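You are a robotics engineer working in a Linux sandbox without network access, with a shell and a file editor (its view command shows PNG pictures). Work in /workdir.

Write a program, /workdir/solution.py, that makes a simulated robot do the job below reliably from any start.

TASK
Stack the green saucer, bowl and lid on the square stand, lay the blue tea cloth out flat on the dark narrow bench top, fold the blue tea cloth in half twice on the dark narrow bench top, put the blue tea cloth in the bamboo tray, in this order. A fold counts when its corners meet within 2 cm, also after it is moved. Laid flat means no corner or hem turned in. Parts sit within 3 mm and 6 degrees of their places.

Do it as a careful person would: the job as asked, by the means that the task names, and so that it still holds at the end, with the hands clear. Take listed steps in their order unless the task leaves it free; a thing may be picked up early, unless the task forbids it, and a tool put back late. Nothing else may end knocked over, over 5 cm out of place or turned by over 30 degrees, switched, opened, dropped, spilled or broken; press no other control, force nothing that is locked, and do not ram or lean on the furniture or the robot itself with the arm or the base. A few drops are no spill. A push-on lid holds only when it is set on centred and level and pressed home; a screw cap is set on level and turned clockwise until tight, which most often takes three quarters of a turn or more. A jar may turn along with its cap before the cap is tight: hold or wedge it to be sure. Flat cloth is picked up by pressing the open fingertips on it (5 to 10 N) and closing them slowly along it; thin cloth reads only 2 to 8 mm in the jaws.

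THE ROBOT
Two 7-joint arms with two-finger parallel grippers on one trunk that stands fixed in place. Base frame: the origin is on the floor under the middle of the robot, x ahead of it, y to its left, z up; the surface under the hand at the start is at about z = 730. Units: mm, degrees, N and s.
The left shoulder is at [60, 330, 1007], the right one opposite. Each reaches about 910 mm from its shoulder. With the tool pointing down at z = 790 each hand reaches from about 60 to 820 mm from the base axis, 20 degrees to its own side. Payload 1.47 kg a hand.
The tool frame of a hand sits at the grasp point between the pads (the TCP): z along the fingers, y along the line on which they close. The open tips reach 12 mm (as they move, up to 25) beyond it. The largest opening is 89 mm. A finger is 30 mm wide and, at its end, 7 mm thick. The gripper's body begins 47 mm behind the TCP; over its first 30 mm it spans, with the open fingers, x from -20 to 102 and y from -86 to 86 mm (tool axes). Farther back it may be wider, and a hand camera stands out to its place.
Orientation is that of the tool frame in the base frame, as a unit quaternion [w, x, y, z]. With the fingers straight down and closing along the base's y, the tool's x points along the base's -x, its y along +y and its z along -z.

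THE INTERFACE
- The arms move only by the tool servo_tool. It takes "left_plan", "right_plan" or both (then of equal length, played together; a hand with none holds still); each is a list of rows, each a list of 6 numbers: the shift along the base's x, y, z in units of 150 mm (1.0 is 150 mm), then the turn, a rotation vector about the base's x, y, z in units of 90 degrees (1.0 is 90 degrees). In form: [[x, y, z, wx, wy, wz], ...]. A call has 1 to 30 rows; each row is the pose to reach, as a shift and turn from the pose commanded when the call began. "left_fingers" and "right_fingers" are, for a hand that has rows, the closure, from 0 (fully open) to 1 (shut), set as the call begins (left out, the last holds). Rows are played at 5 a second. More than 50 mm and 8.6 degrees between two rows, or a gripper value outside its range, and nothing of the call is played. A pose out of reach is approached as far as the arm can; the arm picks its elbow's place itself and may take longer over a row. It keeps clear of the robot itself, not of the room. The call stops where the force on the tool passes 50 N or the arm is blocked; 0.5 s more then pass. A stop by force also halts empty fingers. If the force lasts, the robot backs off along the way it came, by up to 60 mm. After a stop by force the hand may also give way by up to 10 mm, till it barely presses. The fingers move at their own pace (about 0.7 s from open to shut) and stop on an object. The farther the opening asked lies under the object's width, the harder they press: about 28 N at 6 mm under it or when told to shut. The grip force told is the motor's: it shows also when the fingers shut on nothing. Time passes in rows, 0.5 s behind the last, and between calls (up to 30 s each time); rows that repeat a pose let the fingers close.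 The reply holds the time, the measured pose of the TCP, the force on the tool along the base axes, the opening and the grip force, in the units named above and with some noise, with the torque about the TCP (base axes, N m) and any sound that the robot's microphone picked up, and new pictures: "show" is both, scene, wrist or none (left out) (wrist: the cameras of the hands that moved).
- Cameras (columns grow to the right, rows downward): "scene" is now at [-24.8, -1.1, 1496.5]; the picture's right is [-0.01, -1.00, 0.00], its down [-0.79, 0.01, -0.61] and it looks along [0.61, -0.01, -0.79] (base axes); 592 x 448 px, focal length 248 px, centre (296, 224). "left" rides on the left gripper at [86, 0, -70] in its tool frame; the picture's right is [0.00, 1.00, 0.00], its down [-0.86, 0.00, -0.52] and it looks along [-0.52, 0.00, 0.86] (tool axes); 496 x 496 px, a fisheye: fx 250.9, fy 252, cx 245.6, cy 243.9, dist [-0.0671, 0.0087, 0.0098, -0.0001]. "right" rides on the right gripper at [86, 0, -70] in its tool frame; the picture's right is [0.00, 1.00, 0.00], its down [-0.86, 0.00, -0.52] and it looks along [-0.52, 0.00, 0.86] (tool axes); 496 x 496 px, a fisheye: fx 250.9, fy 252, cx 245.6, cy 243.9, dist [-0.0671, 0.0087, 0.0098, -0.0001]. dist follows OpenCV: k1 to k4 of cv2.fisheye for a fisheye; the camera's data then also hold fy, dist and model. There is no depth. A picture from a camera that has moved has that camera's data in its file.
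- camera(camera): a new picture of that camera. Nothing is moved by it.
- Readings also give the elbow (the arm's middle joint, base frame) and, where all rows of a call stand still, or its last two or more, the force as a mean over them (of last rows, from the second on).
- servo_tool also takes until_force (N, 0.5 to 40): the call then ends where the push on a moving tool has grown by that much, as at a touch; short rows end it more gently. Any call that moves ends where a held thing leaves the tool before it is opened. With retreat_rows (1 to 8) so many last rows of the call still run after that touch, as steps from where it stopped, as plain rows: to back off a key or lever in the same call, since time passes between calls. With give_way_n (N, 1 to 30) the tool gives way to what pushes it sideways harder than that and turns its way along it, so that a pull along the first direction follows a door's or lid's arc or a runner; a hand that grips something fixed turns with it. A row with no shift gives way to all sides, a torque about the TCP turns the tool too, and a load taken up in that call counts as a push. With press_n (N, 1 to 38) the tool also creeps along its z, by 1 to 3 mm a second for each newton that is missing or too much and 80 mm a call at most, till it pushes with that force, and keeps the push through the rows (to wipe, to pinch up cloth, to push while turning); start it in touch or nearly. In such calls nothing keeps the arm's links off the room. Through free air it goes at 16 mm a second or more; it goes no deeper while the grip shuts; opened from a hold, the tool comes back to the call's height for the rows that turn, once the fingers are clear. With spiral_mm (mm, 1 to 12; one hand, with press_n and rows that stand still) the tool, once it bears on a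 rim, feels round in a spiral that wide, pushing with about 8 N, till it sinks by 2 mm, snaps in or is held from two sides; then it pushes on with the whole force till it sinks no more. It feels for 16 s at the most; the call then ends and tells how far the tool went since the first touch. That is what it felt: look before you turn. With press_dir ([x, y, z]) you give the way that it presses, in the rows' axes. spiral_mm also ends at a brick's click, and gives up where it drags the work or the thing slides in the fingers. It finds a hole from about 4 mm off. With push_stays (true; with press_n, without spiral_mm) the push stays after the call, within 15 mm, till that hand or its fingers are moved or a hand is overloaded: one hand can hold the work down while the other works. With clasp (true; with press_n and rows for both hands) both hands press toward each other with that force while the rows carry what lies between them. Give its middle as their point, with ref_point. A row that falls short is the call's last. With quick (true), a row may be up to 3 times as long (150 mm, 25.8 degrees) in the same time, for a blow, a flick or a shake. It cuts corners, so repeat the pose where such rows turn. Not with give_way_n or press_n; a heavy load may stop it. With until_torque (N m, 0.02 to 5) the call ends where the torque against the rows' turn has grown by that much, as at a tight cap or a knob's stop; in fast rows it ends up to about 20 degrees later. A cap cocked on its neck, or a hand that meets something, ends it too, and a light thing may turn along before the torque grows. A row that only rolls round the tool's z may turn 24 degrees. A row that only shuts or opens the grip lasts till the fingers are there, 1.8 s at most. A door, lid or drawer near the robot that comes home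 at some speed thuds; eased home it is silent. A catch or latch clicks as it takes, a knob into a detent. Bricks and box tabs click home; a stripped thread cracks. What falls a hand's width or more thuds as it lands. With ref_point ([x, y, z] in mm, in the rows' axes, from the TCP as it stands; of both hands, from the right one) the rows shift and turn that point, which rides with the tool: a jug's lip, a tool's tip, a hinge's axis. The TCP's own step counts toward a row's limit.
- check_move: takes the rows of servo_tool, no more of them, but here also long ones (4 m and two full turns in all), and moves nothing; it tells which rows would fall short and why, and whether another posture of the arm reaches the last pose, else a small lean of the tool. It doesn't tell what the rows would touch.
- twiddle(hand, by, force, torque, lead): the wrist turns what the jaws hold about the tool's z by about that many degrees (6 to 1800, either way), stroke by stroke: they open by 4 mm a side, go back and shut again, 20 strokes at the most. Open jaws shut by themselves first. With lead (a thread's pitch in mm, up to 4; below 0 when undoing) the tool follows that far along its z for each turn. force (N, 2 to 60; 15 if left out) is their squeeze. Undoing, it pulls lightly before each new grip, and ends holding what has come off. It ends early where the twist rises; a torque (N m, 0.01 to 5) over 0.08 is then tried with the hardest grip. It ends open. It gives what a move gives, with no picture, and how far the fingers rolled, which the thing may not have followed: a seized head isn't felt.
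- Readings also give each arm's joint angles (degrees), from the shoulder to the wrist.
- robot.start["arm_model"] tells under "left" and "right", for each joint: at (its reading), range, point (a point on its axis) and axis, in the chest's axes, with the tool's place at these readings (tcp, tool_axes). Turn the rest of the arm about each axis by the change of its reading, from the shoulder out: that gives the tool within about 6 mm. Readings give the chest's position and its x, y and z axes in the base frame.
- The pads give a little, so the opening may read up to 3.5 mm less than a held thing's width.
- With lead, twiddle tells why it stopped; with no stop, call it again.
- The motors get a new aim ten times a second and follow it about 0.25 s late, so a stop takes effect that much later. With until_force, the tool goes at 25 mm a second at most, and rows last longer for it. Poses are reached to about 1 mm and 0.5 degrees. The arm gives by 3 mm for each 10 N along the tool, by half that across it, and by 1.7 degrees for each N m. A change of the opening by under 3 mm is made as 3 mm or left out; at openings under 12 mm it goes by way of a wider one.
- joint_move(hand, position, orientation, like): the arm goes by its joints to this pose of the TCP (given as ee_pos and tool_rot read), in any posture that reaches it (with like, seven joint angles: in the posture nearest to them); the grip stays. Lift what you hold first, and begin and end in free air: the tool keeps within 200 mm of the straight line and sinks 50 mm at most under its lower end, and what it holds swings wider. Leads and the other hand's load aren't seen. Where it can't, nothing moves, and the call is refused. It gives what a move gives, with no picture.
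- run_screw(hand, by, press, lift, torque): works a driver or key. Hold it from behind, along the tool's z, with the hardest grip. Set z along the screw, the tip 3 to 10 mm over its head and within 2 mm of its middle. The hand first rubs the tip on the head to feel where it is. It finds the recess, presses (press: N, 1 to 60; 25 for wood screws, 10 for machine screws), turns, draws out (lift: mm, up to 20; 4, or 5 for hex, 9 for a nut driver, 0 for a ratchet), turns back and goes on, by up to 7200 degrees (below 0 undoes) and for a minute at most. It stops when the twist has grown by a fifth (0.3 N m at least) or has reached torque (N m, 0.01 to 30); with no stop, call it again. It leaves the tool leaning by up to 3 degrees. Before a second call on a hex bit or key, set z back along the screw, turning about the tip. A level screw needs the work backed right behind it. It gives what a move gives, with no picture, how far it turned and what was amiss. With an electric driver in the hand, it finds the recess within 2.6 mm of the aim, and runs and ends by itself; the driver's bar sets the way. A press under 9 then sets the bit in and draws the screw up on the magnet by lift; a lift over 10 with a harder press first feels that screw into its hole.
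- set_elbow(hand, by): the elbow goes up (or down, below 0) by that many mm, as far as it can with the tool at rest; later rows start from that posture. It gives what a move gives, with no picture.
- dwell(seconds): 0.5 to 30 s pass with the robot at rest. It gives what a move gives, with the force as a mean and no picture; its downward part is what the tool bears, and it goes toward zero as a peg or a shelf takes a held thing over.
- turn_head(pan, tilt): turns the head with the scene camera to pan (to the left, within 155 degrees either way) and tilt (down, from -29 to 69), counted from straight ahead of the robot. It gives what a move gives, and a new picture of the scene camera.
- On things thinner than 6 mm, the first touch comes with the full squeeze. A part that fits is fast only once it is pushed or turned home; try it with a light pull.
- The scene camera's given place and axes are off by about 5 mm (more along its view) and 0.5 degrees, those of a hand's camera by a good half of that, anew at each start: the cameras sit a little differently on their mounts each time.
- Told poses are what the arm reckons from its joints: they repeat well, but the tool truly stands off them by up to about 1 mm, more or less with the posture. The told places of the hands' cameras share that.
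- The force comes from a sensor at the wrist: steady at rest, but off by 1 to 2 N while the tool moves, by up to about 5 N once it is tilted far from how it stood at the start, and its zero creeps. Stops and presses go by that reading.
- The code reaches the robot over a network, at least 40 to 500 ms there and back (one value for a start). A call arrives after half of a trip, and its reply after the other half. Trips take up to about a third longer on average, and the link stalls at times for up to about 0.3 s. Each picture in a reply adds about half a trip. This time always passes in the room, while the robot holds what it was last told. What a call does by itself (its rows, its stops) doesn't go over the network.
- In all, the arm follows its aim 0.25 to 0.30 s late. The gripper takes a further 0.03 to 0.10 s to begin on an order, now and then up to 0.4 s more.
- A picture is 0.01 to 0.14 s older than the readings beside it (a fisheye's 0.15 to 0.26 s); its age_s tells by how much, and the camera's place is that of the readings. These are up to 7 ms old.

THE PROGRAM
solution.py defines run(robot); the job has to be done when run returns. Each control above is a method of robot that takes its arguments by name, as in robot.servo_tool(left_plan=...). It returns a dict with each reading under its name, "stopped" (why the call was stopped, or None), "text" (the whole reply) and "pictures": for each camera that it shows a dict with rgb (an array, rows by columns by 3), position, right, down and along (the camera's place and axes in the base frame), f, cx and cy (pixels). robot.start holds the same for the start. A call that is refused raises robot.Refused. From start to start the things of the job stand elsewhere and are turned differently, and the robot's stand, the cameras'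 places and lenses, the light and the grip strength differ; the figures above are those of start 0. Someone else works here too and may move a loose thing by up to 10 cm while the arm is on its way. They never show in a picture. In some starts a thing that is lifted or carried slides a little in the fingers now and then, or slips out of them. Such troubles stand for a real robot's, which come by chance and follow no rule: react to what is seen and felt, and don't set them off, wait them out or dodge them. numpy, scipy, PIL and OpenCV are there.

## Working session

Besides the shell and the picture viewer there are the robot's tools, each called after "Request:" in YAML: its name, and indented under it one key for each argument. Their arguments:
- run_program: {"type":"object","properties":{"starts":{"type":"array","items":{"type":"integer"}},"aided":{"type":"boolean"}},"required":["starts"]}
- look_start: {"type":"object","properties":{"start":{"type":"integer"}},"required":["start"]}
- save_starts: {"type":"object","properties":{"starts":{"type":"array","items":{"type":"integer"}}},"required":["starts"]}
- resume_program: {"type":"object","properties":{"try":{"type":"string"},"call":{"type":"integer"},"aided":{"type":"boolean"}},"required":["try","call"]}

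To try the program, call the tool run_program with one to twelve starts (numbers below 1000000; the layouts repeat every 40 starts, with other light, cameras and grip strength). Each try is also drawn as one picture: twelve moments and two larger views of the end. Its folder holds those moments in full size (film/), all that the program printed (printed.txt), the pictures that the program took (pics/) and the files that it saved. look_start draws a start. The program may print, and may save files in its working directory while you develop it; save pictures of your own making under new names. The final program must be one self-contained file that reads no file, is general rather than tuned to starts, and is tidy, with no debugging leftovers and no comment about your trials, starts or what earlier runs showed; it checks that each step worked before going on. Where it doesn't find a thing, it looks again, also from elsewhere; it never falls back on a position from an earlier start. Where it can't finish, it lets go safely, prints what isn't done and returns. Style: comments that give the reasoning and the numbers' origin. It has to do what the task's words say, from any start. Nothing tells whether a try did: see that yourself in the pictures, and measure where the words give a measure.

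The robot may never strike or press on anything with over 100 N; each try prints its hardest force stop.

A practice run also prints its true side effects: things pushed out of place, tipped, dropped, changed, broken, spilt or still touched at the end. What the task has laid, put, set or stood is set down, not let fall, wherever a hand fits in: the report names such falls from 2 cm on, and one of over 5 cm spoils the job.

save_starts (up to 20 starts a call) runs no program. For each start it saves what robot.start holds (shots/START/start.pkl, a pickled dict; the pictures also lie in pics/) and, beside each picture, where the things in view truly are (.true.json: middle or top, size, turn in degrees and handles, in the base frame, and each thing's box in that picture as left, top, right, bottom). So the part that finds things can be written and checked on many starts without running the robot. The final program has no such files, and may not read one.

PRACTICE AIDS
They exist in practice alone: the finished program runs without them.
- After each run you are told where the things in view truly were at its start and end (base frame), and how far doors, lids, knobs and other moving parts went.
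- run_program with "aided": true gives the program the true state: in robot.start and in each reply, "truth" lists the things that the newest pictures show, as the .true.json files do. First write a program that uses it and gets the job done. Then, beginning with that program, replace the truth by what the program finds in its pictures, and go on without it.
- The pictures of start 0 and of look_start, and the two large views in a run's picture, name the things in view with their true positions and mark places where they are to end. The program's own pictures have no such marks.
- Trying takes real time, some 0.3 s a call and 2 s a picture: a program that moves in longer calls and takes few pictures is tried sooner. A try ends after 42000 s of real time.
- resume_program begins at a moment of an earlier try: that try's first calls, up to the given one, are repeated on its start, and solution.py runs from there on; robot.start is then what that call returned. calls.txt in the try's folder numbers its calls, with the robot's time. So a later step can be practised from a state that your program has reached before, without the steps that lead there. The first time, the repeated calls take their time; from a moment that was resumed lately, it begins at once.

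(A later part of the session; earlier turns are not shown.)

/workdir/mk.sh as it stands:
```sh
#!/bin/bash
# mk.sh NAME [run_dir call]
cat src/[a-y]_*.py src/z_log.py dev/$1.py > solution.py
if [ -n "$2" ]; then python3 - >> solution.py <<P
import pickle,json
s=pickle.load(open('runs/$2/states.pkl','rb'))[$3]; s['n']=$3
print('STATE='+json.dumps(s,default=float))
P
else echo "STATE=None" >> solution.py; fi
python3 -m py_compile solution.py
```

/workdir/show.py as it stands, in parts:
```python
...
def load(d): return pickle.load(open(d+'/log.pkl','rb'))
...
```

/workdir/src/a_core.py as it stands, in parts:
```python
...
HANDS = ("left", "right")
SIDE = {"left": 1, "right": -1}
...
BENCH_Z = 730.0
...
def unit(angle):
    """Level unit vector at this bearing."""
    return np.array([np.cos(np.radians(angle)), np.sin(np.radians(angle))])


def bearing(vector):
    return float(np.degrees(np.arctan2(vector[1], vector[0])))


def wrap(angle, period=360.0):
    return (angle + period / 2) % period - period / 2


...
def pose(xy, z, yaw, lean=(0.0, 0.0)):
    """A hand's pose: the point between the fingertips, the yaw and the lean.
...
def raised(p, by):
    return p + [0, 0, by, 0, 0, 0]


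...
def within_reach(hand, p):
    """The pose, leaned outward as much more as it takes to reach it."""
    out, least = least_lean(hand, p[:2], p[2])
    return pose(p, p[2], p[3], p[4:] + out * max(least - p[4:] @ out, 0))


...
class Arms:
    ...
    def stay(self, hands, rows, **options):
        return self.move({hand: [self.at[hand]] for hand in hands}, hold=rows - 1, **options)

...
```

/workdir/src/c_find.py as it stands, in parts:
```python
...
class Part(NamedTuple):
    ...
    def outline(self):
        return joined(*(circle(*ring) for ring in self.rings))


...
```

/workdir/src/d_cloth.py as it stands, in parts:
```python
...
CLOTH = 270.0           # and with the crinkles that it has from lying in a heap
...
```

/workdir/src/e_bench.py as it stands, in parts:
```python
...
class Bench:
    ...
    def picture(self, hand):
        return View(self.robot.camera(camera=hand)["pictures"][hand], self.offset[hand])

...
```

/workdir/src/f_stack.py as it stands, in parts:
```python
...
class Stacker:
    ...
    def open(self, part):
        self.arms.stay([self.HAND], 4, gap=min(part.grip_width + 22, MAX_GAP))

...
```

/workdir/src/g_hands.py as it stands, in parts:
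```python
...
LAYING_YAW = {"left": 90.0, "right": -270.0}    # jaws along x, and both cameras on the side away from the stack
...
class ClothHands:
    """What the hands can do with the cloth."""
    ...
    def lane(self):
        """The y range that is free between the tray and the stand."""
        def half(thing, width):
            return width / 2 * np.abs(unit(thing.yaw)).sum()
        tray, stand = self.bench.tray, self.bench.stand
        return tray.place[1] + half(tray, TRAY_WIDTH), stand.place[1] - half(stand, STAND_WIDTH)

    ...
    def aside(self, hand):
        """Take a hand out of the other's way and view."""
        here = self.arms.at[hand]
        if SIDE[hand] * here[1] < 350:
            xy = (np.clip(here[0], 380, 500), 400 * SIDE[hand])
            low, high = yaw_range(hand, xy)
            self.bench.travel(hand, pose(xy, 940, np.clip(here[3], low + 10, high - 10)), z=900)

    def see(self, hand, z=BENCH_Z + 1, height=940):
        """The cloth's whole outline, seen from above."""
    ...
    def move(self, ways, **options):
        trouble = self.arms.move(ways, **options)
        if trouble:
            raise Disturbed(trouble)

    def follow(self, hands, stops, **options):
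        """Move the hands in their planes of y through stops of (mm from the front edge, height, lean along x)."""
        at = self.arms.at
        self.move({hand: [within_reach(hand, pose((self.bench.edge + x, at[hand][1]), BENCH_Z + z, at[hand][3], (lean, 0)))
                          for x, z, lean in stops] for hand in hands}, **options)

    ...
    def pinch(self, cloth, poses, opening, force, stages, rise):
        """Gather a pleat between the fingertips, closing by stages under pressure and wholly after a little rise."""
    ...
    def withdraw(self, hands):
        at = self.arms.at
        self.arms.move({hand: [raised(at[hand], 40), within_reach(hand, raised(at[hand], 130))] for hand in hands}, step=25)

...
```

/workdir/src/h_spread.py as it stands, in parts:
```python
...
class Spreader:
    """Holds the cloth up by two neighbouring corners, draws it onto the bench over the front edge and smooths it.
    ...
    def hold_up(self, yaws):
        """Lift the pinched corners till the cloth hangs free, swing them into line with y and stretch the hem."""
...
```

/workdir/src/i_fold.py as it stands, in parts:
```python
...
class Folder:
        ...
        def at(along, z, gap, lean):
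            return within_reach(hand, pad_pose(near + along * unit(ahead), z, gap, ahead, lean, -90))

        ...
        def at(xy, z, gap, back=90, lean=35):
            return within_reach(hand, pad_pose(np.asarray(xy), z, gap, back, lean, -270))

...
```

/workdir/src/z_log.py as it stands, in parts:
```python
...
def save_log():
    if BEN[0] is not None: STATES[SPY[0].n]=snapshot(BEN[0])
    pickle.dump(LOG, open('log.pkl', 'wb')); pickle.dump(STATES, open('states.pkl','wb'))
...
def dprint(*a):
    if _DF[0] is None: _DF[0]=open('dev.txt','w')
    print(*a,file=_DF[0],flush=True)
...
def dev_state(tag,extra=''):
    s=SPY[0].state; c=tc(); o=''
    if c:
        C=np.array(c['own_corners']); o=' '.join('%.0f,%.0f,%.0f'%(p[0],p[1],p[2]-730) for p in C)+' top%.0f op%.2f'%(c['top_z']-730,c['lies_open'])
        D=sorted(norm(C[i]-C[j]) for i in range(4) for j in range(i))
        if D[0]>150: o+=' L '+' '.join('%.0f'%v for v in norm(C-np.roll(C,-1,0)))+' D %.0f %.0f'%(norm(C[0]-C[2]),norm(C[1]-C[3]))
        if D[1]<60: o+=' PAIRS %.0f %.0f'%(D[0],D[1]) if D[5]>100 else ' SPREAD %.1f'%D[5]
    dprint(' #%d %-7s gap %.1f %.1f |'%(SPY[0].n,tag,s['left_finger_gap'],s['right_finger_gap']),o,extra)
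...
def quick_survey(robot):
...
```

View /workdir/v/a.png

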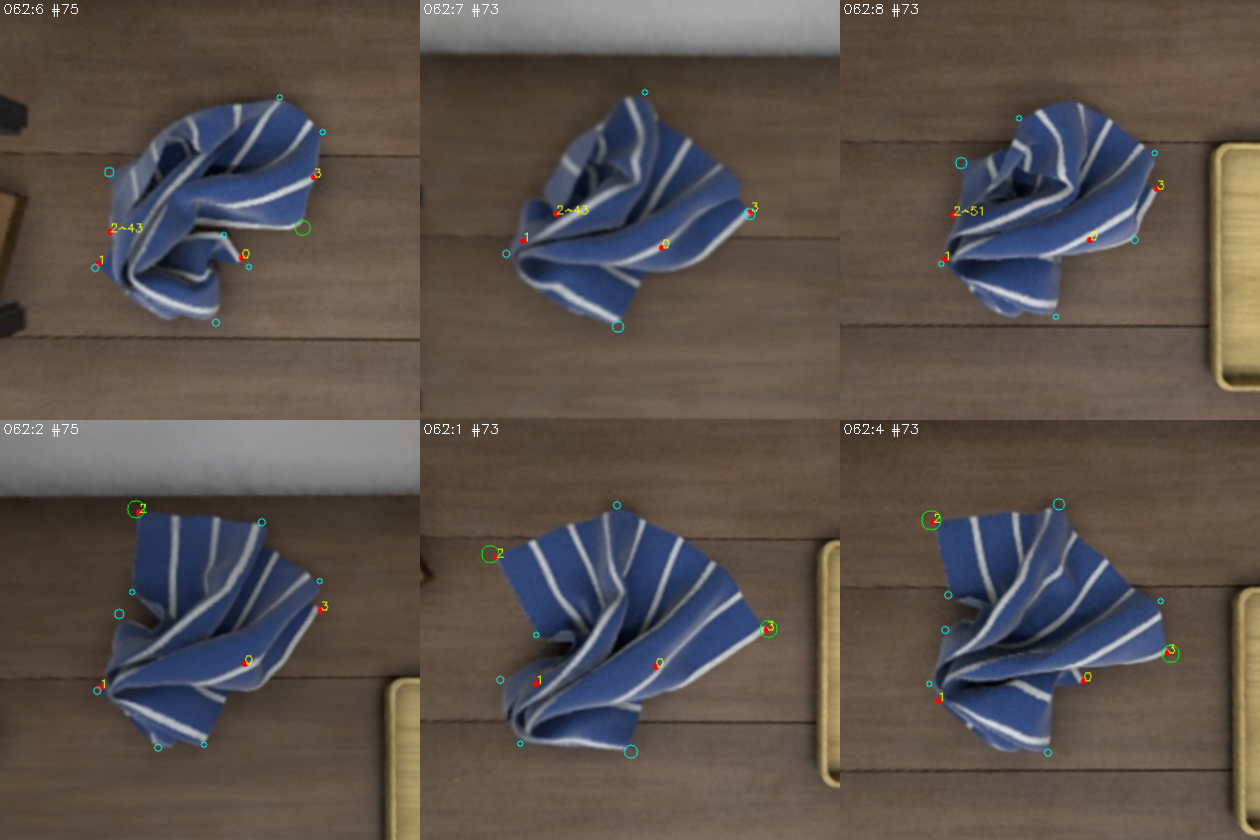

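```bash
cd /workdir && ls runs | tr '\n' ' '; for d in runs/059_start*; do echo == $d; sed -n '/^STACKED/,$p' $d/dev.txt | grep -v pinched | head -16 | cut -c1-190; done; cat dev/f11.py | head -40; cat pv.py; cat mont.py
```

```text
002_start1 004_start1 005_start1 006_start1 007_start1 008_start1 009_start1 010_start1 011_start1 012_start1 013_start1 014_start1 015_start1 016_start1 017_start1 018_start1 019_start1 020_start1 021_start1 022_start1 023_start1 024_start1 025_start1 026_start0 026_start14 027_start0 027_start14 027_start27 027_start38 028_start41 029_start45 030_start12 030_start14 030_start2 030_start27 030_start3 030_start32 030_start34 030_start38 030_start4 030_start6 030_start7 030_start8 031_start46 031_start47 032_start1 032_start5 033_start1 033_start5 034_start1 034_start5 035_start1 036_start5 037_start5 038_start5 039_start1 039_start5 040_start1 040_start5 041_start4 041_start5 042_start5 043_start5 044_start5 045_start5 046_start5 047_start5 048_start5 049_start5 050_start5 051_start5 052_start5 053_start5 054_start5 055_start5 056_start5 057_start5 058_start5 059_start0 059_start1 060_start0 061_start1 062_start1 062_start2 062_start27 062_start32 062_start4 062_start6 062_start7 062_start8 == runs/059_start0
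STACKED #71 edge 405 lane -159 215 stack 0.0/0 1.0/0 2.2/0
 #73 see     gap 40.0 88.8 | 672,9,1 674,114,1 755,147,1 699,-77,1 top53 op0.33 | d 159 163 w 210 139 dent 28.9
pairs 2.66/22 1.32/54 1.13/316 0.97/74
  fetch [-133.   -8.]
 #81 see     gap 40.0 88.8 | 543,-5,1 532,105,1 627,141,1 577,-88,1 top51 op0.36 | d 173 183 w 223 119 dent 34.8
pairs 2.68/15 2.11/212 1.34/32 1.10/34
  take [595.  98. 291.] [ 556.  -38. -308.]
 #93 taut    gap 2.0 2.0 | 560,-107,63 523,125,79 585,163,268 569,-108,229 top283 op0.13 L 235 203 274 166 D 340 281 
 #102 see     gap 30.0 30.0 | 434,-118,2 448,134,28 634,164,1 638,-106,1 top28 op0.71 L 254 190 270 204 D 346 307 | d 207 204 w 272 279 dent 10.4
 #112 see     gap 0.0 0.0 | 434,-118,2 448,134,28 699,169,1 708,-104,1 top28 op0.95 L 254 255 273 274 D 391 354 | d 275 276 w 274 278 dent 9.2
pairs 2.76/35 2.46/80 2.24/0 1.88/0
  take [649. 151.  91.] [ 655.  -90. -264.]
 #122 taut    gap 2.0 2.0 | 550,-112,61 531,139,69 565,162,231 558,-107,227 top282 op0.10 L 252 167 269 166 D 323 294 
 #130 see     gap 30.0 30.0 | 432,-115,1 443,148,23 624,165,4 634,-107,1 top23 op0.69 L 264 183 272 202 D 340 319 | d 195 202 w 273 283 dent 6.0
 #140 see     gap 0.0 0.0 | 507,-105,1 529,158,23 713,169,1 714,-106,1 top23 op0.72 L 265 186 275 207 D 343 323 | d 196 204 w 274 283 dent 5.5
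 #150 see     gap 0.0 0.0 | 531,-105,1 553,158,23 799,166,1 789,-109,1 top23 op0.92 L 265 247 275 258 D 381 357 | d 259 256 w 274 283 dent 5.5
== runs/059_start1
STACKED #71 edge 200 lane -160 148 stack 1.0/0 1.4/0 1.4/0
 #73 see     gap 40.0 88.9 | 394,-30,1 380,67,2 483,100,1 424,-120,1 top58 op0.35 | d 221 176 w 266 62 dent 54.1
pairs 2.66/28 1.83/171 1.54/98 1.49/67
  fetch [-60.   3.]
 #81 see     gap 40.0 88.9 | 353,-32,1 325,66,2 438,99,1 368,-123,1 top55 op0.36 | d 215 195 w 249 71 dent 46.8
pairs 2.71/15 1.85/156 1.49/90 1.43/159
  take [402.  61. 282.] [ 351.  -71. -310.]
 #93 taut    gap 2.3 2.1 | 355,-142,62 335,111,76 344,131,244 359,-146,227 top283 op0.10 L 254 169 278 165 D 328 299 
 #102 see     gap 30.4 29.9 | 227,-153,3 228,112,1 414,131,1 445,-137,1 top24 op0.72 L 265 187 270 219 D 340 330 | d 190 214 w 271 283 dent 6.8
 #112 see     gap 0.0 0.0 | 227,-153,3 230,112,1 436,136,1 502,-134,1 top27 op0.87 L 265 207 278 276 D 357 367 | d 215 282 w 275 279 dent 10.0
 #122 see     gap 0.0 0.0 | 237,-150,3 231,115,1 499,139,1 504,-134,1 top12 op0.95 L 265 269 273 267 D 390 369 | d 283 264 w 274 278 dent 9.0
 #132 see     gap 0.0 0.0 | 237,-150,3 231,115,1 499,139,1 509,-134,1 top9 op0.96 L 265 269 273 272 D 390 373 | d 281 270 w 274 277 dent 8.7
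pairs 2.66/0 2.65/0 2.27/0 1.95/0
  take [482. -86. 190.] [ 254.  -97. -173.]
 #142 taut    gap 2.3 2.1 | 368,-143,234 352,-129,69 357,132,60 347,129,226 top282 op0.10 L 166 261 166 273 D 326 302 
 #151 see     gap 30.4 29.9 | 431,-140,2 235,-134,1 226,132,1 420,134,1 top16 op0.72 L 196 266 194 274 D 341 326 | d 196 202 w 272 284 dent 5.6
def run(robot):
    robot,B=quick_survey(robot)
    try:
        H=ClothHands(B); F=Folder(H); A=B.arms; lane=np.mean(H.lane())
        H.expected=np.array([B.edge+115,lane])
        F.fold_again(F.overhang())
        H.see('right',736,900)
    except (Failed,Disturbed) as e: print('FAILED',e)
    finally: save_log()
# pv.py run cols size call...: wrist pictures of these calls
import sys,pickle,cv2,numpy as np
from mont import mont
d=sys.argv[1]; cols,size=map(int,sys.argv[2:4]); ns=list(map(int,sys.argv[4:]))
L={l['n']:l for l in pickle.load(open('runs/%s/log.pkl'%d,'rb'))}
ims=[]
for n in ns:
    k=min(L,key=lambda k:abs(k-n)); im=np.array(next(iter(L[k]['pictures'].values()))['rgb'])[20:320,96:396,::-1]
    im=cv2.resize(im,(size,size),interpolation=cv2.INTER_CUBIC); cv2.putText(im,str(k),(4,16),0,.5,(0,255,255),1); ims.append(im)
cv2.imwrite('v/a.png',mont(ims,cols))
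import cv2,numpy as np,sys
def mont(ims,cols):
    h=max(i.shape[0] for i in ims); w=max(i.shape[1] for i in ims)
    rows=(len(ims)+cols-1)//cols
    o=np.zeros((rows*h,cols*w,3),np.uint8)
    for k,i in enumerate(ims):
        if i.ndim==2: i=np.dstack([i]*3)
        o[k//cols*h:k//cols*h+i.shape[0],k%cols*w:k%cols*w+i.shape[1]]=i
    return o
if __name__=='__main__':
    cv2.imwrite(sys.argv[1],mont([cv2.imread(f) for f in sys.argv[3:]],int(sys.argv[2])))
```

```bash
cd /workdir && cat > dev/n1.py <<'E'
def near_lay(H,S,cloth,flap,end,push):
    B=H.bench; A=B.arms
    ahead,left=unit(cloth.yaw),unit(cloth.yaw+90)
    poses={h:within_reach(h,pose(c-SIDE[h]*19*left+(flap+2)*ahead,BENCH_Z,LAYING_YAW[h]+cloth.yaw)) for h,c in zip(HANDS,cloth.corners[[3,0]])}
    H.pinch(cloth,poses,36,7,[0],4)
    S.hold_up(LAYING_YAW)
    hanging=CLOTH-flap
    H.follow(HANDS,[(-15,hanging+50,0)],step=25,hold=3)
    H.follow(HANDS,[(-15,hanging-45,0),(90,125,0),(hanging-10,60,0),(hanging+end[0],end[1],end[2])],step=20,hold=1)
    B.picture('left'); dev_state('down')
    A.stay(HANDS,4,gap=30)
    B.picture('left'); dev_state('open')
    if push:
        H.follow(HANDS,[(hanging+end[0],4,0),(hanging+end[0]+push,3,0)],step=6,hold=1)
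        B.picture('left'); dev_state('pushed')
    H.withdraw(HANDS)
    H.expected=np.array([B.edge+150,np.mean(H.lane())])
def run(robot):
    robot,B=quick_survey(robot)
    try:
        H=ClothHands(B); S=Spreader(H); lane=np.mean(H.lane())
        H.expected=np.array([B.edge+190,lane])
        for flap,end,push in((28,(15,12,0),0),(28,(15,12,0),35)):
            cloth=H.see('left')
            near_lay(H,S,cloth,flap,end,push)
        H.see('left')
    except (Failed,Disturbed) as e: dprint('FAILED',e)
    finally: save_log()
E
./mk.sh n1 059_start0 160
```

```text
(no output)
```

Request:
resume_program:
  try: "059_start0"
  call: 160
  aided: true

```text
start 0: the program ran to its end; ended at 389 s after 42 calls; force stops 0; side effects: none; picture: runs/063_start0/film.png
truly, at the start (base frame, mm): square brewing stand middle [685.0, 291.0, 737.0], turned -162.0 degrees; green saucer middle [679.0, 449.0, 739.0], turned 128.0 degrees; brewing bowl middle [478.0, 407.0, 753.0], turned 20.0 degrees; brewing bowl lid middle [516.0, 250.0, 743.0], turned 66.0 degrees; blue tea cloth middle [691.0, 57.0, 746.0], its own corners [[672.0, 9.0, 731.0], [674.0, 114.0, 731.0], [755.0, 147.0, 731.0], [699.0, -77.0, 731.0]], 33% lying open; dark narrow bench top top [624.0, -265.0, 730.0], turned -90.0 degrees; cloth tray top [600.0, -255.0, 735.0], turned -90.0 degrees; bamboo tray middle [600.0, -255.0, 739.0], turned -90.0 degrees
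truly, at the end (base frame, mm): square brewing stand middle [685.0, 291.0, 737.0], turned -162.0 degrees; green saucer middle [685.0, 291.0, 748.0], turned 128.0 degrees; brewing bowl middle [685.0, 292.0, 767.0], turned 20.0 degrees; brewing bowl lid middle [684.0, 293.0, 797.0], turned 66.0 degrees; blue tea cloth middle [582.0, 29.0, 731.0], its own corners [[440.0, -104.0, 731.0], [466.0, 162.0, 739.0], [678.0, 162.0, 738.0], [674.0, -101.0, 741.0]], 90% lying open; dark narrow bench top top [624.0, -265.0, 730.0], turned -90.0 degrees; cloth tray top [600.0, -255.0, 735.0], turned -90.0 degrees; upper lantern storey middle [510.0, -455.0, 750.0], turned -90.0 degrees; lantern floor middle [510.0, -555.0, 745.0], turned -90.0 degrees; large lantern roof middle [635.0, -500.0, 753.0], turned -90.0 degrees; bamboo tray middle [600.0, -255.0, 739.0], turned -90.0 degrees; finished pagoda lantern middle [778.0, -530.0, 869.0], turned -90.0 degrees; frog finial middle [500.0, -670.0, 746.0], turned -90.0 degrees; lantern plinth middle [640.0, -680.0, 748.0], turned -90.0 degrees; red candle middle [510.0, -790.0, 742.0], turned -90.0 degrees
```

```bash
cd /workdir && cut -c1-170 runs/063_start0/dev.txt; python3 - <<'E'
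import pickle
print([l['n'] for l in pickle.load(open('runs/063_start0/log.pkl','rb'))])
E
```

```text
edge 405 offset {'left': array([-2.1,  0.5,  6.6]), 'right': array([ 1.8,  2.8, -4.1])} calls 160
 #162 see     gap 0.0 0.0 | 538,-106,1 556,156,23 821,166,1 815,-111,1 top23 op0.99 L 264 266 277 277 D 393 373 | d 277 278 w 275 279 dent 5.6
 #170 pinched gap 2.4 2.0 | 554,-107,0 574,153,1 808,165,1 800,-112,1 top16 op0.92 L 261 234 277 246 D 372 348 
 #172 taut    gap 2.4 2.0 | 550,-109,256 548,147,268 548,169,34 541,-105,33 top282 op0.10 L 256 235 274 223 D 356 345 
 #175 down    gap 2.4 2.0 | 652,-109,1 655,147,11 432,167,1 434,-111,3 top24 op0.84 L 256 224 278 218 D 353 340 
 #177 open    gap 30.4 30.0 | 650,-109,2 668,148,15 432,167,1 434,-111,3 top15 op0.89 L 258 237 278 216 D 352 349 
 #181 see     gap 30.4 30.0 | 655,-110,4 668,148,15 432,167,1 434,-111,3 top15 op0.90 L 259 237 278 221 D 356 349 | d 253 251 w 283 272 dent 2.8
 #189 pinched gap 2.0 2.4 | 641,-111,4 653,151,15 445,168,0 449,-110,1 top15 op0.83 L 263 209 278 192 D 341 332 
 #191 taut    gap 2.0 2.4 | 471,-112,36 457,147,44 450,161,259 455,-106,257 top283 op0.09 L 260 216 267 222 D 353 331 
 #194 down    gap 2.0 2.4 | 433,-116,1 444,152,9 652,161,2 652,-106,2 top25 op0.85 L 268 208 267 219 D 353 331 
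 #196 open    gap 30.0 30.4 | 433,-116,1 444,152,9 653,163,8 653,-110,7 top9 op0.88 L 268 209 273 220 D 355 335 
 #198 pushed  gap 30.0 30.4 | 440,-104,1 466,162,9 684,162,7 678,-100,2 top9 op0.90 L 267 218 262 238 D 361 337 
 #202 see     gap 30.0 30.4 | 440,-104,1 466,162,9 678,162,8 674,-101,11 top11 op0.90 L 267 212 263 234 D 357 335 | d 252 250 w 283 275 dent 10.6
[162, 166, 175, 177, 181, 185, 194, 196, 198, 202]
```

```bash
cd /workdir && python3 pv.py 063_start0 4 330 175 177 181 185 194 196 198 202
```

```text
(no output)
```

View /workdir/v/a.png

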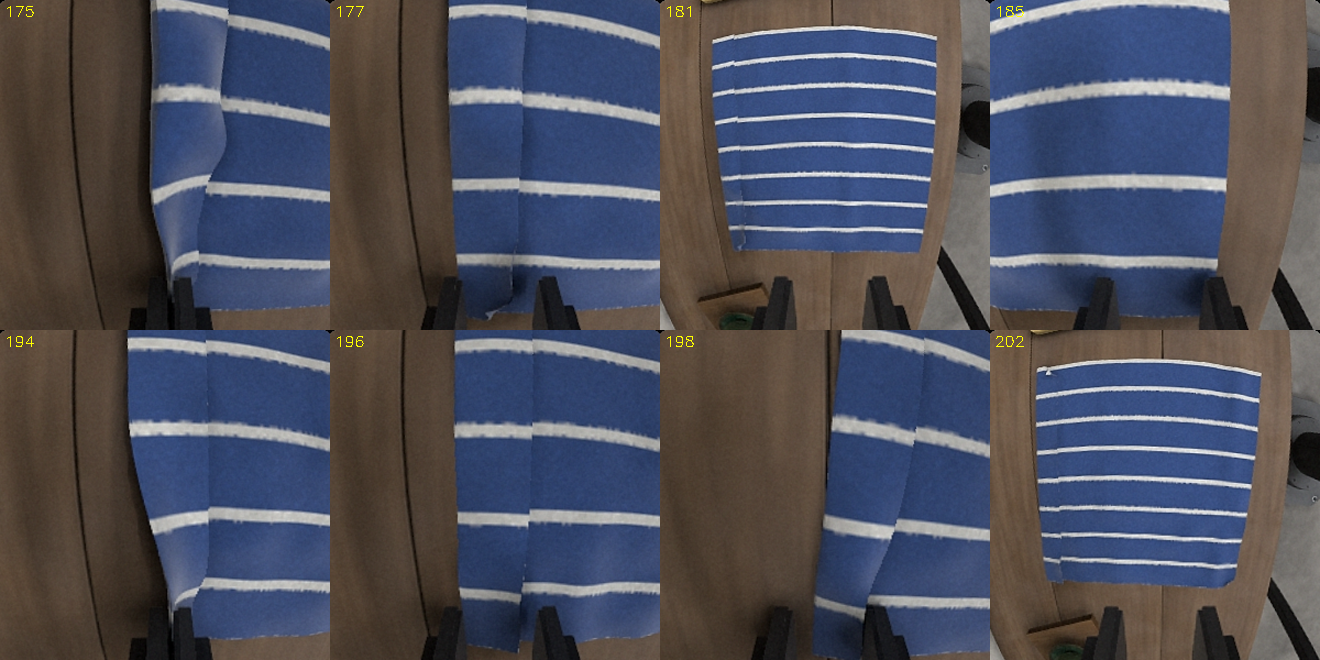

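```bash
cd /workdir && cat > dev/n2.py <<'E'
import os
def hem_grip(cloth,direction,flap=30):
    c=cloth.outline.mean(0); n=len(cloth.outline)
    i=np.argmin([abs(wrap(bearing(p-c)-direction)) for p in cloth.outline])
    t=cloth.outline[(i+25)%n]-cloth.outline[(i-25)%n]; out=bearing(t)-90
    return cloth.outline[i]-flap*unit(out),out
def trail(H,S,cloth,variant):
    B=H.bench; A=B.arms; hand='right'
    place,out=hem_grip(cloth,-35)
    H.aside('left')
    p=within_reach(hand,pose(place,BENCH_Z,-90+out if out<0 else -90+out))
    H.pinch(cloth,{hand:p},36,7,[0],4)
    lane=np.mean(H.lane()); e=B.edge
    def P(x,z,yaw=-90): return within_reach(hand,pose((e+x,lane),BENCH_Z+z,yaw))
    H.move({hand:[within_reach(hand,raised(A.at[hand],150)),P(150,310)]},step=25,hold=3)
    dev_state('hang')
    if variant=='edge':
        H.move({hand:[P(-15,300)]},step=25,hold=3)
        H.move({hand:[P(-15,190),P(90,125),P(230,60),P(260,20)]},step=20,hold=1)
    else:
        H.move({hand:[P(300,290)]},step=25,hold=3)
        H.move({hand:[P(300,250),P(240,180),P(160,100),P(60,40),P(30,20)]},step=20,hold=1)
    A.stay([hand],4,gap=30); H.withdraw([hand])
    H.expected=np.array([e+160,lane])
def run(robot):
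    robot,B=quick_survey(robot)
    dprint(os.getcwd())
    try:
        H=ClothHands(B); S=Spreader(H)
        cloth=H.see('left')
        trail(H,S,cloth,'bench')
        cloth=H.see('left')
    except (Failed,Disturbed) as e: dprint('FAILED',e)
    finally: save_log()
E
./mk.sh n2
```

```text
(no output)
```

Request:
run_program:
  starts: [2,6,7,8,12,38]
  aided: true

```text
start 2: the program ran to its end; ended at 61 s after 29 calls; force stops 0; side effects: tea cloth is still touched; picture: runs/064_start2/film.png
truly, at the start (base frame, mm): square brewing stand middle [672.0, 284.0, 737.0], turned 116.0 degrees; green saucer middle [727.0, 459.0, 739.0], turned -75.0 degrees; brewing bowl middle [538.0, 424.0, 753.0], turned -180.0 degrees; brewing bowl lid middle [502.0, 169.0, 743.0], turned -29.0 degrees; blue tea cloth middle [722.0, 45.0, 746.0], its own corners [[710.0, 3.0, 731.0], [691.0, 120.0, 732.0], [833.0, 89.0, 731.0], [754.0, -59.0, 731.0]], 29% lying open; dark narrow bench top top [624.0, -215.0, 730.0], turned -90.0 degrees; cloth tray top [600.0, -205.0, 735.0], turned -90.0 degrees; bamboo tray middle [600.0, -205.0, 739.0], turned -90.0 degrees; upper lantern storey middle [510.0, -405.0, 750.0], turned -90.0 degrees
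truly, at the end (base frame, mm): square brewing stand middle [672.0, 284.0, 737.0], turned 116.0 degrees; green saucer middle [727.0, 459.0, 739.0], turned -75.0 degrees; brewing bowl middle [538.0, 424.0, 753.0], turned -180.0 degrees; brewing bowl lid middle [502.0, 169.0, 743.0], turned -29.0 degrees; blue tea cloth middle [723.0, 45.0, 746.0], its own corners [[710.0, 3.0, 731.0], [692.0, 120.0, 732.0], [833.0, 89.0, 731.0], [754.0, -59.0, 731.0]], 29% lying open; dark narrow bench top top [624.0, -215.0, 730.0], turned -90.0 degrees; cloth tray top [600.0, -205.0, 735.0], turned -90.0 degrees; bamboo tray middle [600.0, -205.0, 739.0], turned -90.0 degrees; lotus bud middle [527.0, 763.0, 796.0], turned -90.0 degrees; small pink petal middle [388.0, 747.0, 769.0], turned 0.0 degrees; small pink petal middle [458.0, 781.0, 769.0], turned 0.0 degrees

start 6: the program ran to its end; ended at 61 s after 30 calls; force stops 0; side effects: tea cloth is still touched; picture: runs/064_start6/film.png
truly, at the start (base frame, mm): square brewing stand middle [621.0, 270.0, 737.0], turned 74.0 degrees; green saucer middle [609.0, 428.0, 739.0], turned 171.0 degrees; brewing bowl middle [466.0, 370.0, 753.0], turned -72.0 degrees; brewing bowl lid middle [477.0, 158.0, 743.0], turned -143.0 degrees; blue tea cloth middle [649.0, 62.0, 751.0], its own corners [[614.0, 22.0, 731.0], [609.0, 139.0, 731.0], [636.0, 106.0, 773.0], [679.0, -36.0, 731.0]], 25% lying open; dark narrow bench top top [624.0, -265.0, 730.0], turned -90.0 degrees; cloth tray top [600.0, -255.0, 735.0], turned -90.0 degrees; bamboo tray middle [600.0, -255.0, 739.0], turned -90.0 degrees
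truly, at the end (base frame, mm): square brewing stand middle [621.0, 270.0, 737.0], turned 74.0 degrees; green saucer middle [609.0, 428.0, 739.0], turned 171.0 degrees; brewing bowl middle [466.0, 370.0, 753.0], turned -72.0 degrees; brewing bowl lid middle [477.0, 158.0, 743.0], turned -143.0 degrees; blue tea cloth middle [656.0, 63.0, 747.0], its own corners [[613.0, 22.0, 731.0], [608.0, 139.0, 731.0], [766.0, 138.0, 731.0], [679.0, -36.0, 731.0]], 35% lying open; bamboo tray middle [600.0, -255.0, 739.0], turned -90.0 degrees; lotus bud middle [527.0, 712.0, 796.0], turned -90.0 degrees; small pink petal middle [388.0, 697.0, 769.0], turned 0.0 degrees; small pink petal middle [458.0, 731.0, 769.0], turned 0.0 degrees; small pink petal middle [388.0, 765.0, 769.0], turned 0.0 degrees; petal rack middle [453.0, 765.0, 740.0], turned -90.0 degrees; brass incense cup middle [603.0, 770.0, 739.0], turned -90.0 degrees; small pink petal middle [458.0, 799.0, 769.0], turned 0.0 degrees

start 7: the program ran to its end; ended at 55 s after 30 calls; force stops 0; side effects: tea cloth is still touched; picture: runs/064_start7/film.png
truly, at the start (base frame, mm): square brewing stand middle [561.0, 273.0, 737.0], turned 167.0 degrees; green saucer middle [544.0, 406.0, 739.0], turned 86.0 degrees; brewing bowl middle [437.0, 424.0, 753.0], turned 61.0 degrees; brewing bowl lid middle [374.0, 246.0, 743.0], turned 68.0 degrees; blue tea cloth middle [604.0, 49.0, 749.0], its own corners [[589.0, 2.0, 731.0], [595.0, 115.0, 731.0], [607.0, 71.0, 773.0], [619.0, -70.0, 731.0]], 24% lying open; dark narrow bench top top [524.0, -265.0, 730.0], turned -90.0 degrees; cloth tray top [500.0, -255.0, 735.0], turned -90.0 degrees; bamboo tray middle [500.0, -255.0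, 739.0], turned -90.0 degrees
truly, at the end (base frame, mm): square brewing stand middle [561.0, 273.0, 737.0], turned 167.0 degrees; green saucer middle [544.0, 406.0, 739.0], turned 86.0 degrees; brewing bowl middle [437.0, 424.0, 753.0], turned 61.0 degrees; brewing bowl lid middle [374.0, 246.0, 743.0], turned 68.0 degrees; blue tea cloth middle [605.0, 49.0, 746.0], its own corners [[589.0, 2.0, 731.0], [596.0, 115.0, 731.0], [618.0, 73.0, 773.0], [619.0, -70.0, 731.0]], 25% lying open; bamboo tray middle [500.0, -255.0, 739.0], turned -90.0 degrees; lotus bud middle [427.0, 713.0, 796.0], turned -90.0 degrees; small pink petal middle [358.0, 731.0, 769.0], turned 0.0 degrees; small pink petal middle [288.0, 697.0, 769.0], turned 0.0 degrees; brass incense cup middle [503.0, 770.0, 739.0], turned -90.0 degrees

start 8: the program ran to its end; ended at 59 s after 30 calls; force stops 0; side effects: tea cloth is still touched; picture: runs/064_start8/film.png
truly, at the start (base frame, mm): square brewing stand middle [477.0, 238.0, 737.0], turned 65.0 degrees; green saucer middle [620.0, 374.0, 739.0], turned 11.0 degrees; brewing bowl middle [379.0, 415.0, 753.0], turned -63.0 degrees; brewing bowl lid middle [335.0, 225.0, 743.0], turned -44.0 degrees; blue tea cloth middle [535.0, -15.0, 750.0], its own corners [[518.0, -64.0, 735.0], [502.0, 53.0, 732.0], [539.0, 30.0, 781.0], [559.0, -119.0, 731.0]], 24% lying open; dark narrow bench top top [524.0, -265.0, 730.0], turned -90.0 degrees; cloth tray top [500.0, -255.0, 735.0], turned -90.0 degrees; bamboo tray middle [500.0, -255.0, 739.0], turned -90.0 degrees; upper lantern storey middle [410.0, -455.0, 750.0], turned -90.0 degrees; lotus bud middle [427.0, 712.0, 796.0], turned -90.0 degrees
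truly, at the end (base frame, mm): square brewing stand middle [477.0, 238.0, 737.0], turned 65.0 degrees; green saucer middle [620.0, 374.0, 739.0], turned 11.0 degrees; brewing bowl middle [379.0, 415.0, 753.0], turned -63.0 degrees; brewing bowl lid middle [335.0, 225.0, 743.0], turned -44.0 degrees; blue tea cloth middle [536.0, -16.0, 748.0], its own corners [[518.0, -65.0, 735.0], [502.0, 53.0, 732.0], [540.0, 23.0, 773.0], [557.0, -122.0, 731.0]], 24% lying open; bamboo tray middle [500.0, -255.0, 739.0], turned -90.0 degrees; lotus bud middle [427.0, 712.0, 796.0], turned -90.0 degrees; small pink petal middle [358.0, 731.0, 769.0], turned 0.0 degrees; small pink petal middle [288.0, 697.0, 769.0], turned 0.0 degrees; brass incense cup middle [503.0, 770.0, 739.0], turned -90.0 degrees; large lantern roof middle [535.0, -500.0, 753.0], turned -90.0 degrees

start 12: the program ran to its end; ended at 57 s after 29 calls; force stops 0; side effects: none; picture: runs/064_start12/film.png
truly, at the start (base frame, mm): square brewing stand middle [628.0, 218.0, 737.0], turned 102.0 degrees; green saucer middle [614.0, 388.0, 739.0], turned 115.0 degrees; brewing bowl middle [482.0, 377.0, 753.0], turned 146.0 degrees; brewing bowl lid middle [466.0, 239.0, 743.0], turned 166.0 degrees; blue tea cloth middle [634.0, 11.0, 747.0], its own corners [[591.0, -41.0, 731.0], [603.0, 75.0, 731.0], [698.0, -14.0, 760.0], [655.0, -121.0, 731.0]], 31% lying open; dark narrow bench top top [624.0, -265.0, 730.0], turned -90.0 degrees; cloth tray top [600.0, -255.0, 735.0], turned -90.0 degrees; bamboo tray middle [600.0, -255.0, 739.0], turned -90.0 degrees; upper lantern storey middle [510.0, -455.0, 750.0], turned -90.0 degrees
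truly, at the end (base frame, mm): square brewing stand middle [628.0, 218.0, 737.0], turned 102.0 degrees; green saucer middle [614.0, 388.0, 739.0], turned 115.0 degrees; brewing bowl middle [482.0, 377.0, 753.0], turned 146.0 degrees; brewing bowl lid middle [466.0, 239.0, 743.0], turned 166.0 degrees; blue tea cloth middle [634.0, 11.0, 747.0], its own corners [[591.0, -41.0, 731.0], [603.0, 75.0, 731.0], [698.0, -14.0, 760.0], [655.0, -121.0, 731.0]], 31% lying open; dark narrow bench top top [624.0, -265.0, 730.0], turned -90.0 degrees; cloth tray top [600.0, -255.0, 735.0], turned -90.0 degrees; bamboo tray middle [600.0, -255.0, 739.0], turned -90.0 degrees; lotus bud middle [527.0, 713.0, 796.0], turned -90.0 degrees; small pink petal middle [388.0, 697.0, 769.0], turned 0.0 degrees; small pink petal middle [458.0, 731.0, 769.0], turned 0.0 degrees; small pink petal middle [388.0, 765.0, 769.0], turned 0.0 degrees; petal rack middle [453.0, 765.0, 740.0], turned -90.0 degrees; brass incense cup middle [603.0, 770.0, 739.0], turned -90.0 degrees; small pink petal middle [458.0, 799.0, 769.0], turned 0.0 degrees

start 38: the program ran to its end; ended at 64 s after 34 calls; force stops 0; side effects: tea cloth is still touched; picture: runs/064_start38/film.png
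truly, at the start (base frame, mm): square brewing stand middle [726.0, 221.0, 737.0], turned 75.0 degrees; green saucer middle [783.0, 386.0, 739.0], turned -177.0 degrees; brewing bowl middle [588.0, 378.0, 753.0], turned -145.0 degrees; brewing bowl lid middle [502.0, 260.0, 743.0], turned -172.0 degrees; blue tea cloth middle [677.0, 3.0, 748.0], its own corners [[682.0, -51.0, 731.0], [629.0, 62.0, 731.0], [706.0, 109.0, 743.0], [745.0, -90.0, 731.0]], 29% lying open; dark narrow bench top top [624.0, -265.0, 730.0], turned -90.0 degrees; cloth tray top [600.0, -255.0, 735.0], turned -90.0 degrees; bamboo tray middle [600.0, -255.0, 739.0], turned -90.0 degrees
truly, at the end (base frame, mm): square brewing stand middle [726.0, 221.0, 737.0], turned 75.0 degrees; green saucer middle [783.0, 386.0, 739.0], turned -177.0 degrees; brewing bowl middle [588.0, 378.0, 753.0], turned -145.0 degrees; brewing bowl lid middle [502.0, 260.0, 743.0], turned -172.0 degrees; blue tea cloth middle [685.0, -2.0, 746.0], its own corners [[686.0, -54.0, 731.0], [628.0, 62.0, 731.0], [708.0, 107.0, 740.0], [728.0, -124.0, 731.0]], 33% lying open; dark narrow bench top top [624.0, -265.0, 730.0], turned -90.0 degrees; cloth tray top [600.0, -255.0, 735.0], turned -90.0 degrees; bamboo tray middle [600.0, -255.0, 739.0], turned -90.0 degrees; lotus bud middle [527.0, 713.0, 796.0], turned -90.0 degrees; small pink petal middle [388.0, 697.0, 769.0], turned 0.0 degrees; small pink petal middle [458.0, 731.0, 769.0], turned 0.0 degrees; small pink petal middle [388.0, 765.0, 769.0], turned 0.0 degrees; petal rack middle [453.0, 765.0, 740.0], turned -90.0 degrees; brass incense cup middle [603.0, 770.0, 739.0], turned -90.0 degrees; small pink petal middle [458.0, 799.0, 769.0], turned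 0.0 degrees
```

```bash
cd /workdir; for d in runs/064_*; do echo == $d; cut -c1-150 $d/dev.txt | tail -n +2; done; tail -8 runs/064_start7/calls.txt | cut -c1-260
```

```text
== runs/064_start12
/workdir/runs/064_start12
 #26 see     gap 88.9 88.9 | 591,-41,1 603,75,1 698,-14,30 655,-121,1 top57 op0.31 | d 102 171 w 215 173 dent 21.5
   [29] right hand out of reach, approached as far as the arm can: row 5 (row 5: joint 1 at its end (1 is at the shoulder); short by 7.0 mm and 0.0 de
FAILED out of reach
== runs/064_start2
/workdir/runs/064_start2
 #26 see     gap 88.7 88.7 | 710,3,1 691,120,2 833,89,1 754,-59,1 top53 op0.29 | d 206 137 w 129 154 dent 32.0
   [29] right hand out of reach, approached as far as the arm can: row 6 (row 6: joint 1 at its end (1 is at the shoulder); short by 10.0 mm and 0.0 d
FAILED out of reach
== runs/064_start38
/workdir/runs/064_start38
 #26 see     gap 88.8 88.8 | 682,-51,1 629,62,1 706,109,13 745,-90,1 top55 op0.29 | d 180 109 w 163 168 dent 33.4
 #34 pinched gap 88.8 0.0 | 686,-54,1 628,62,1 708,107,10 728,-124,1 top56 op0.33 
FAILED the fingers are empty
== runs/064_start6
/workdir/runs/064_start6
 #26 see     gap 88.9 88.9 | 614,22,1 609,139,1 636,106,43 679,-36,1 top66 op0.25 | d 166 202 w 117 113 dent 26.2
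FAILED the cloth was moved
== runs/064_start7
/workdir/runs/064_start7
 #26 see     gap 88.8 88.8 | 589,2,1 595,115,1 607,71,43 619,-70,1 top54 op0.24 | d 168 174 w 107 151 dent 14.9
FAILED the cloth was moved
== runs/064_start8
/workdir/runs/064_start8
 #26 see     gap 89.0 89.0 | 518,-64,5 502,53,2 539,30,51 559,-119,1 top58 op0.24 | d 117 122 w 180 160 dent 21.6
FAILED the cloth was moved
23 41.9 s servo_tool
24 42.0 s camera
25 45.4 s servo_tool
26 45.5 s camera
27 48.7 s servo_tool
28 53.3 s servo_tool
29 55.2 s servo_tool
30 55.3 s camera
```

```bash
cd /workdir && python3 - <<'E'
import pickle,numpy as np
np.set_printoptions(precision=0,suppress=True,linewidth=200)
for s in (2,12):
    S=pickle.load(open('runs/064_start%d/states.pkl'%s,'rb'))
    for k in sorted(S)[-4:]: print(s,k,np.array(S[k]['at']['right']))
st=pickle.load(open('shots/0/start.pkl','rb'))
for j in st['arm_model']['right']['joints'] if 'joints' in st['arm_model']['right'] else st['arm_model']['right']: print(j)
E
cat kin.py | head -50
```

```text
2 26 [ 360. -360.  980.  -90.    0.    0.]
2 27 [ 360. -360.  980.  -90.    0.    0.]
2 28 [ 798.    4.  840. -127.   26.   12.]
2 29 [ 797.    3.  748. -127.   24.   11.]
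12 26 [ 360. -360.  980.  -90.    0.    0.]
12 27 [ 360. -360.  980.  -90.    0.    0.]
12 28 [ 700.  -46.  840. -123.    2.    1.]
12 29 [ 700.  -47.  765. -123.    0.    0.]
at
range
point
axis
slides
tcp
tool_axes
import numpy as np,pickle
from scipy.spatial.transform import Rotation as Rot
from scipy.optimize import least_squares
import sys; sys.path.insert(0,'dev')
from base0 import rz,ry,rx,down,tp
S=pickle.load(open('shots/1/start.pkl','rb'))
def fk(h,q):
    m=S['arm_model'][h]; R=np.eye(3); t=np.zeros(3); P=[]
    for a,p,q0,qi in zip(m['axis'],m['point'],m['at'],q):
        a=np.array(a); a=a/np.linalg.norm(a); p=np.array(p)
        P.append(R@p+t+[0,0,1007])
        r=Rot.from_rotvec(a*np.radians(qi-q0)).as_matrix()
        t=t+R@(p-r@p); R=R@r
    return R@np.array(m['tcp'])+t+[0,0,1007],R@np.array(m['tool_axes']).T,np.array(P)
def ik(h,p,R,q0=None):
    m=S['arm_model'][h]; lo,hi=np.array(m['range'],float).T
    q0=np.array(m['at'] if q0 is None else q0)
    def f(q):
        pp,RR,_=fk(h,q); return np.r_[pp-p,200*Rot.from_matrix(RR@R.T).as_rotvec(),.003*(q-q0)]
    r=least_squares(f,np.clip(q0,lo+1,hi-1),bounds=(lo,hi),max_nfev=60)
    return r.x,np.linalg.norm(r.fun[:6])
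if __name__=='__main__':
    np.set_printoptions(precision=0,suppress=True,linewidth=150)
    for h in('right','left'):
      for y in(-40,40,110):
        for yaw in (90,270) if h=='left' else (-90,-270):
          for lean in (35,45):
            q=None
            for k in range(1,7):
                t=k/6; R=ry(-lean*t)@down(yaw*t); p,_=tp([500-295*t,y,900-175*t],R); q,e=ik(h,p,R,q)
            P=fk(h,q)[2]
            print(h,y,yaw,lean,round(e,1),q,'elbow',P[3],'wrist',P[5])
```

View /workdir/runs/064_start12/film.png

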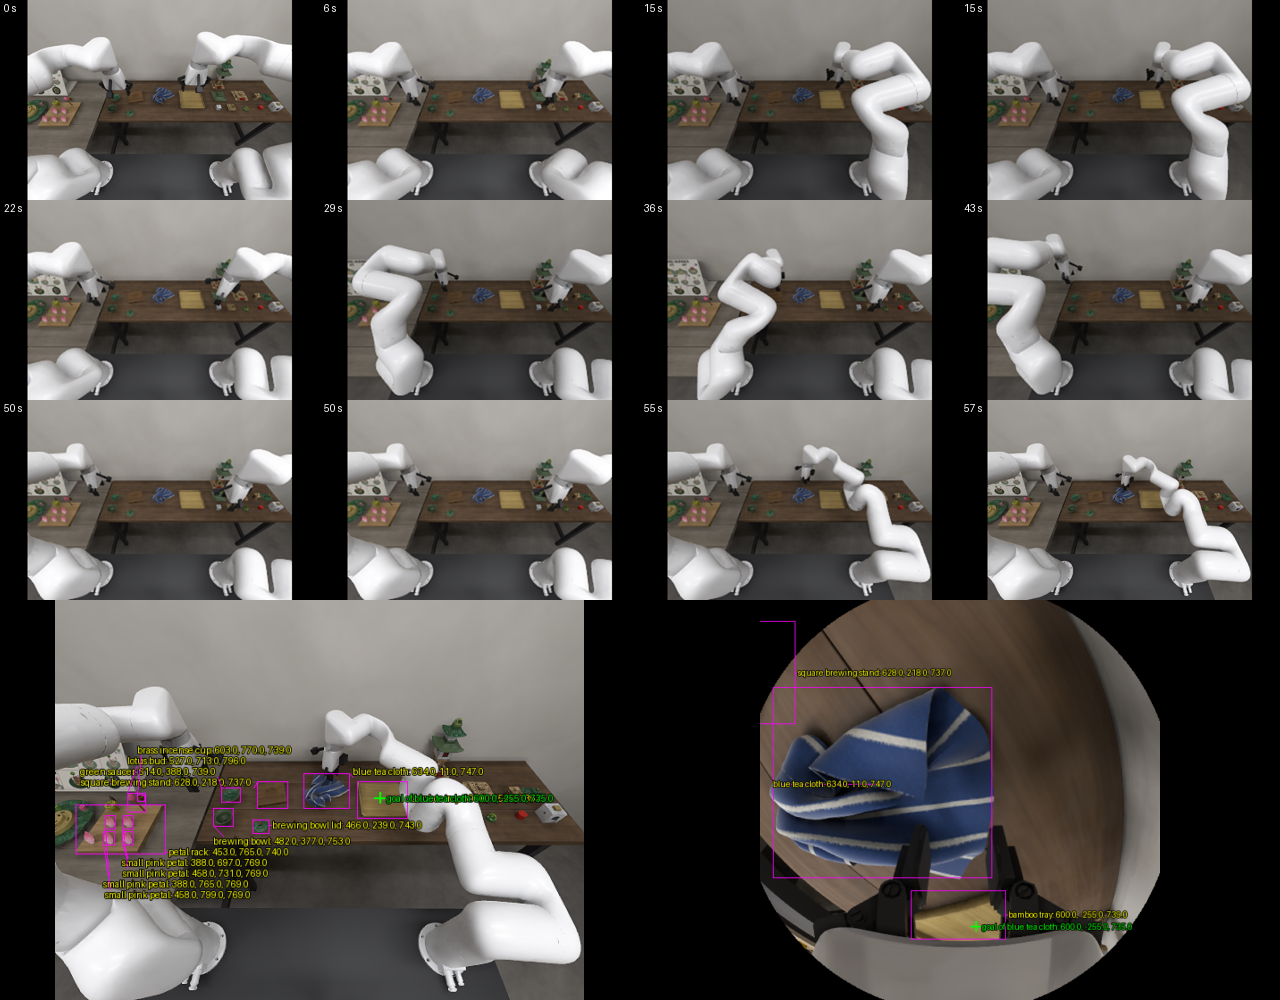

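```bash
cd /workdir && python3 - <<'E'
import pickle,numpy as np,glob
np.set_printoptions(precision=0,suppress=True,linewidth=200)
st=pickle.load(open('shots/0/start.pkl','rb'))
for h in ('left','right'):
    m=st['arm_model'][h]; print(h,m['range']); print(np.array(m['point'])); print(np.round(m['axis'],2).tolist())
for d in ('064_start7','064_start38','062_start4'):
    for l in pickle.load(open('runs/%s/log.pkl'%d,'rb'))[-4:]:
        s=l['state']; print(d,l['n'],np.array(s['right_ee_pos']),np.array(s['right_joint angles']),np.array(s['right_elbow']),'|',np.array(s['left_joint angles']))
E
grep -h "joint" runs/06[0-2]*/dev.txt runs/059*/dev.txt | cut -c1-170 | head
```

```text
left [[-175.0, 175.0], [-116.0, 118.0], [-175.0, 175.0], [-3.0, 181.0], [-175.0, 175.0], [-95.0, 178.0], [-175.0, 175.0]]
[[ 60. 330.   0.]
 [ 60. 330.   0.]
 [ 33. 453. 265.]
 [ 82. 440. 276.]
 [408. 312. 244.]
 [408. 312. 244.]
 [476. 279. 148.]]
[[0.0, 0.0, -1.0], [0.98, 0.22, 0.0], [0.09, -0.42, -0.9], [0.31, 0.88, -0.37], [-0.86, 0.42, 0.29], [0.44, 0.9, 0.0], [-0.0, -0.0, 1.0]]
right [[-175.0, 175.0], [-116.0, 118.0], [-175.0, 175.0], [-3.0, 181.0], [-175.0, 175.0], [-95.0, 178.0], [-175.0, 175.0]]
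[[  60. -330.    0.]
 [  60. -330.    0.]
 [   6. -378.  284.]
 [  46. -347.  297.]
 [ 322. -131.  316.]
 [ 322. -131.  316.]
 [ 382.  -83.  219.]]
[[0.0, 0.0, 1.0], [-0.67, 0.74, 0.0], [-0.18, -0.17, 0.97], [-0.62, 0.79, 0.02], [0.77, 0.61, -0.17], [-0.62, 0.78, -0.0], [0.0, 0.0, -1.0]]
064_start7 21 [ 360. -360. 1004.] [ 53. -52. -42. 140. -32.  84. -63.] [ -37. -517. 1218.] | [ 68.  28. -62. 114.  30.  56.  81.]
064_start7 24 [ 360. -360. 1004.] [ 53. -52. -42. 140. -32.  84. -63.] [ -37. -517. 1218.] | [ 52.  -5. -62. 120.  -5.  62. -97.]
064_start7 26 [ 360. -360. 1004.] [ 53. -52. -42. 140. -32.  84. -63.] [ -37. -517. 1218.] | [ 64.  22. -40.  94.  15.  69. -70.]
064_start7 30 [659.   4. 762.] [ 49.  64. -37.  61.  36.  66. -40.] [ 269. -138. 1096.] | [ 54.  -9. -60. 122.  -9.  63. -92.]
064_start38 21 [ 360. -359. 1004.] [ 67. -64. -48. 138. -42.  94. -52.] [   1. -573. 1169.] | [ 37.  62. -53.  54.  45.  82.  86.]
064_start38 24 [ 360. -359. 1004.] [ 67. -64. -48. 138. -42.  94. -52.] [   1. -573. 1169.] | [  31.   20.  -41.   97.   14.   68. -103.]
064_start38 26 [ 360. -359. 1005.] [ 67. -64. -48. 138. -42.  94. -52.] [   0. -573. 1169.] | [ 42.  46. -29.  55.  20.  83. -72.]
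064_start38 30 [741. -42. 763.] [ 175.  -83. -108.   53.  -78.   71.  -30.] [ 356. -305. 1028.] | [ 37.  -6. -45. 122.  -5.  62. -95.]
062_start4 202 [499. -23. 770.] [ 91.  57. -67. 108.  62.  62.  -3.] [ 103.  -72. 1149.] | [ 51. -17. -56. 127. -16.  64. -86.]
062_start4 209 [ 467. -400.  964.] [  97.   28. -115.  127.   27.   68.  -32.] [  94. -206. 1276.] | [ 64.   5. -30. 112.   3.  64. -58.]
062_start4 212 [ 467. -400.  964.] [  97.   28. -115.  127.   27.   68.  -32.] [  94. -206. 1276.] | [ 70.  23. -24. 127.  17.  33. -43.]
062_start4 223 [ 468. -399.  964.] [  97.   28. -115.  127.   27.   68.  -32.] [  94. -206. 1275.] | [ 64.   6. -32. 111.   4.  64. -59.]
   [99] right hand out of reach, approached as far as the arm can: row 14 (row 14: joint 1 at its end (1 is at the shoulder); short by 6.0 mm and 1.0 degrees)
   [101] right hand out of reach, approached as far as the arm can: row 1 (row 1: joint 1 at its end (1 is at the shoulder); short by 18.0 mm and 0.0 degrees)
   [176] right hand out of reach, approached as far as the arm can: row 19 (row 19: joint 1 at its end (1 is at the shoulder); short by 8.0 mm and 7.0 degrees)
```

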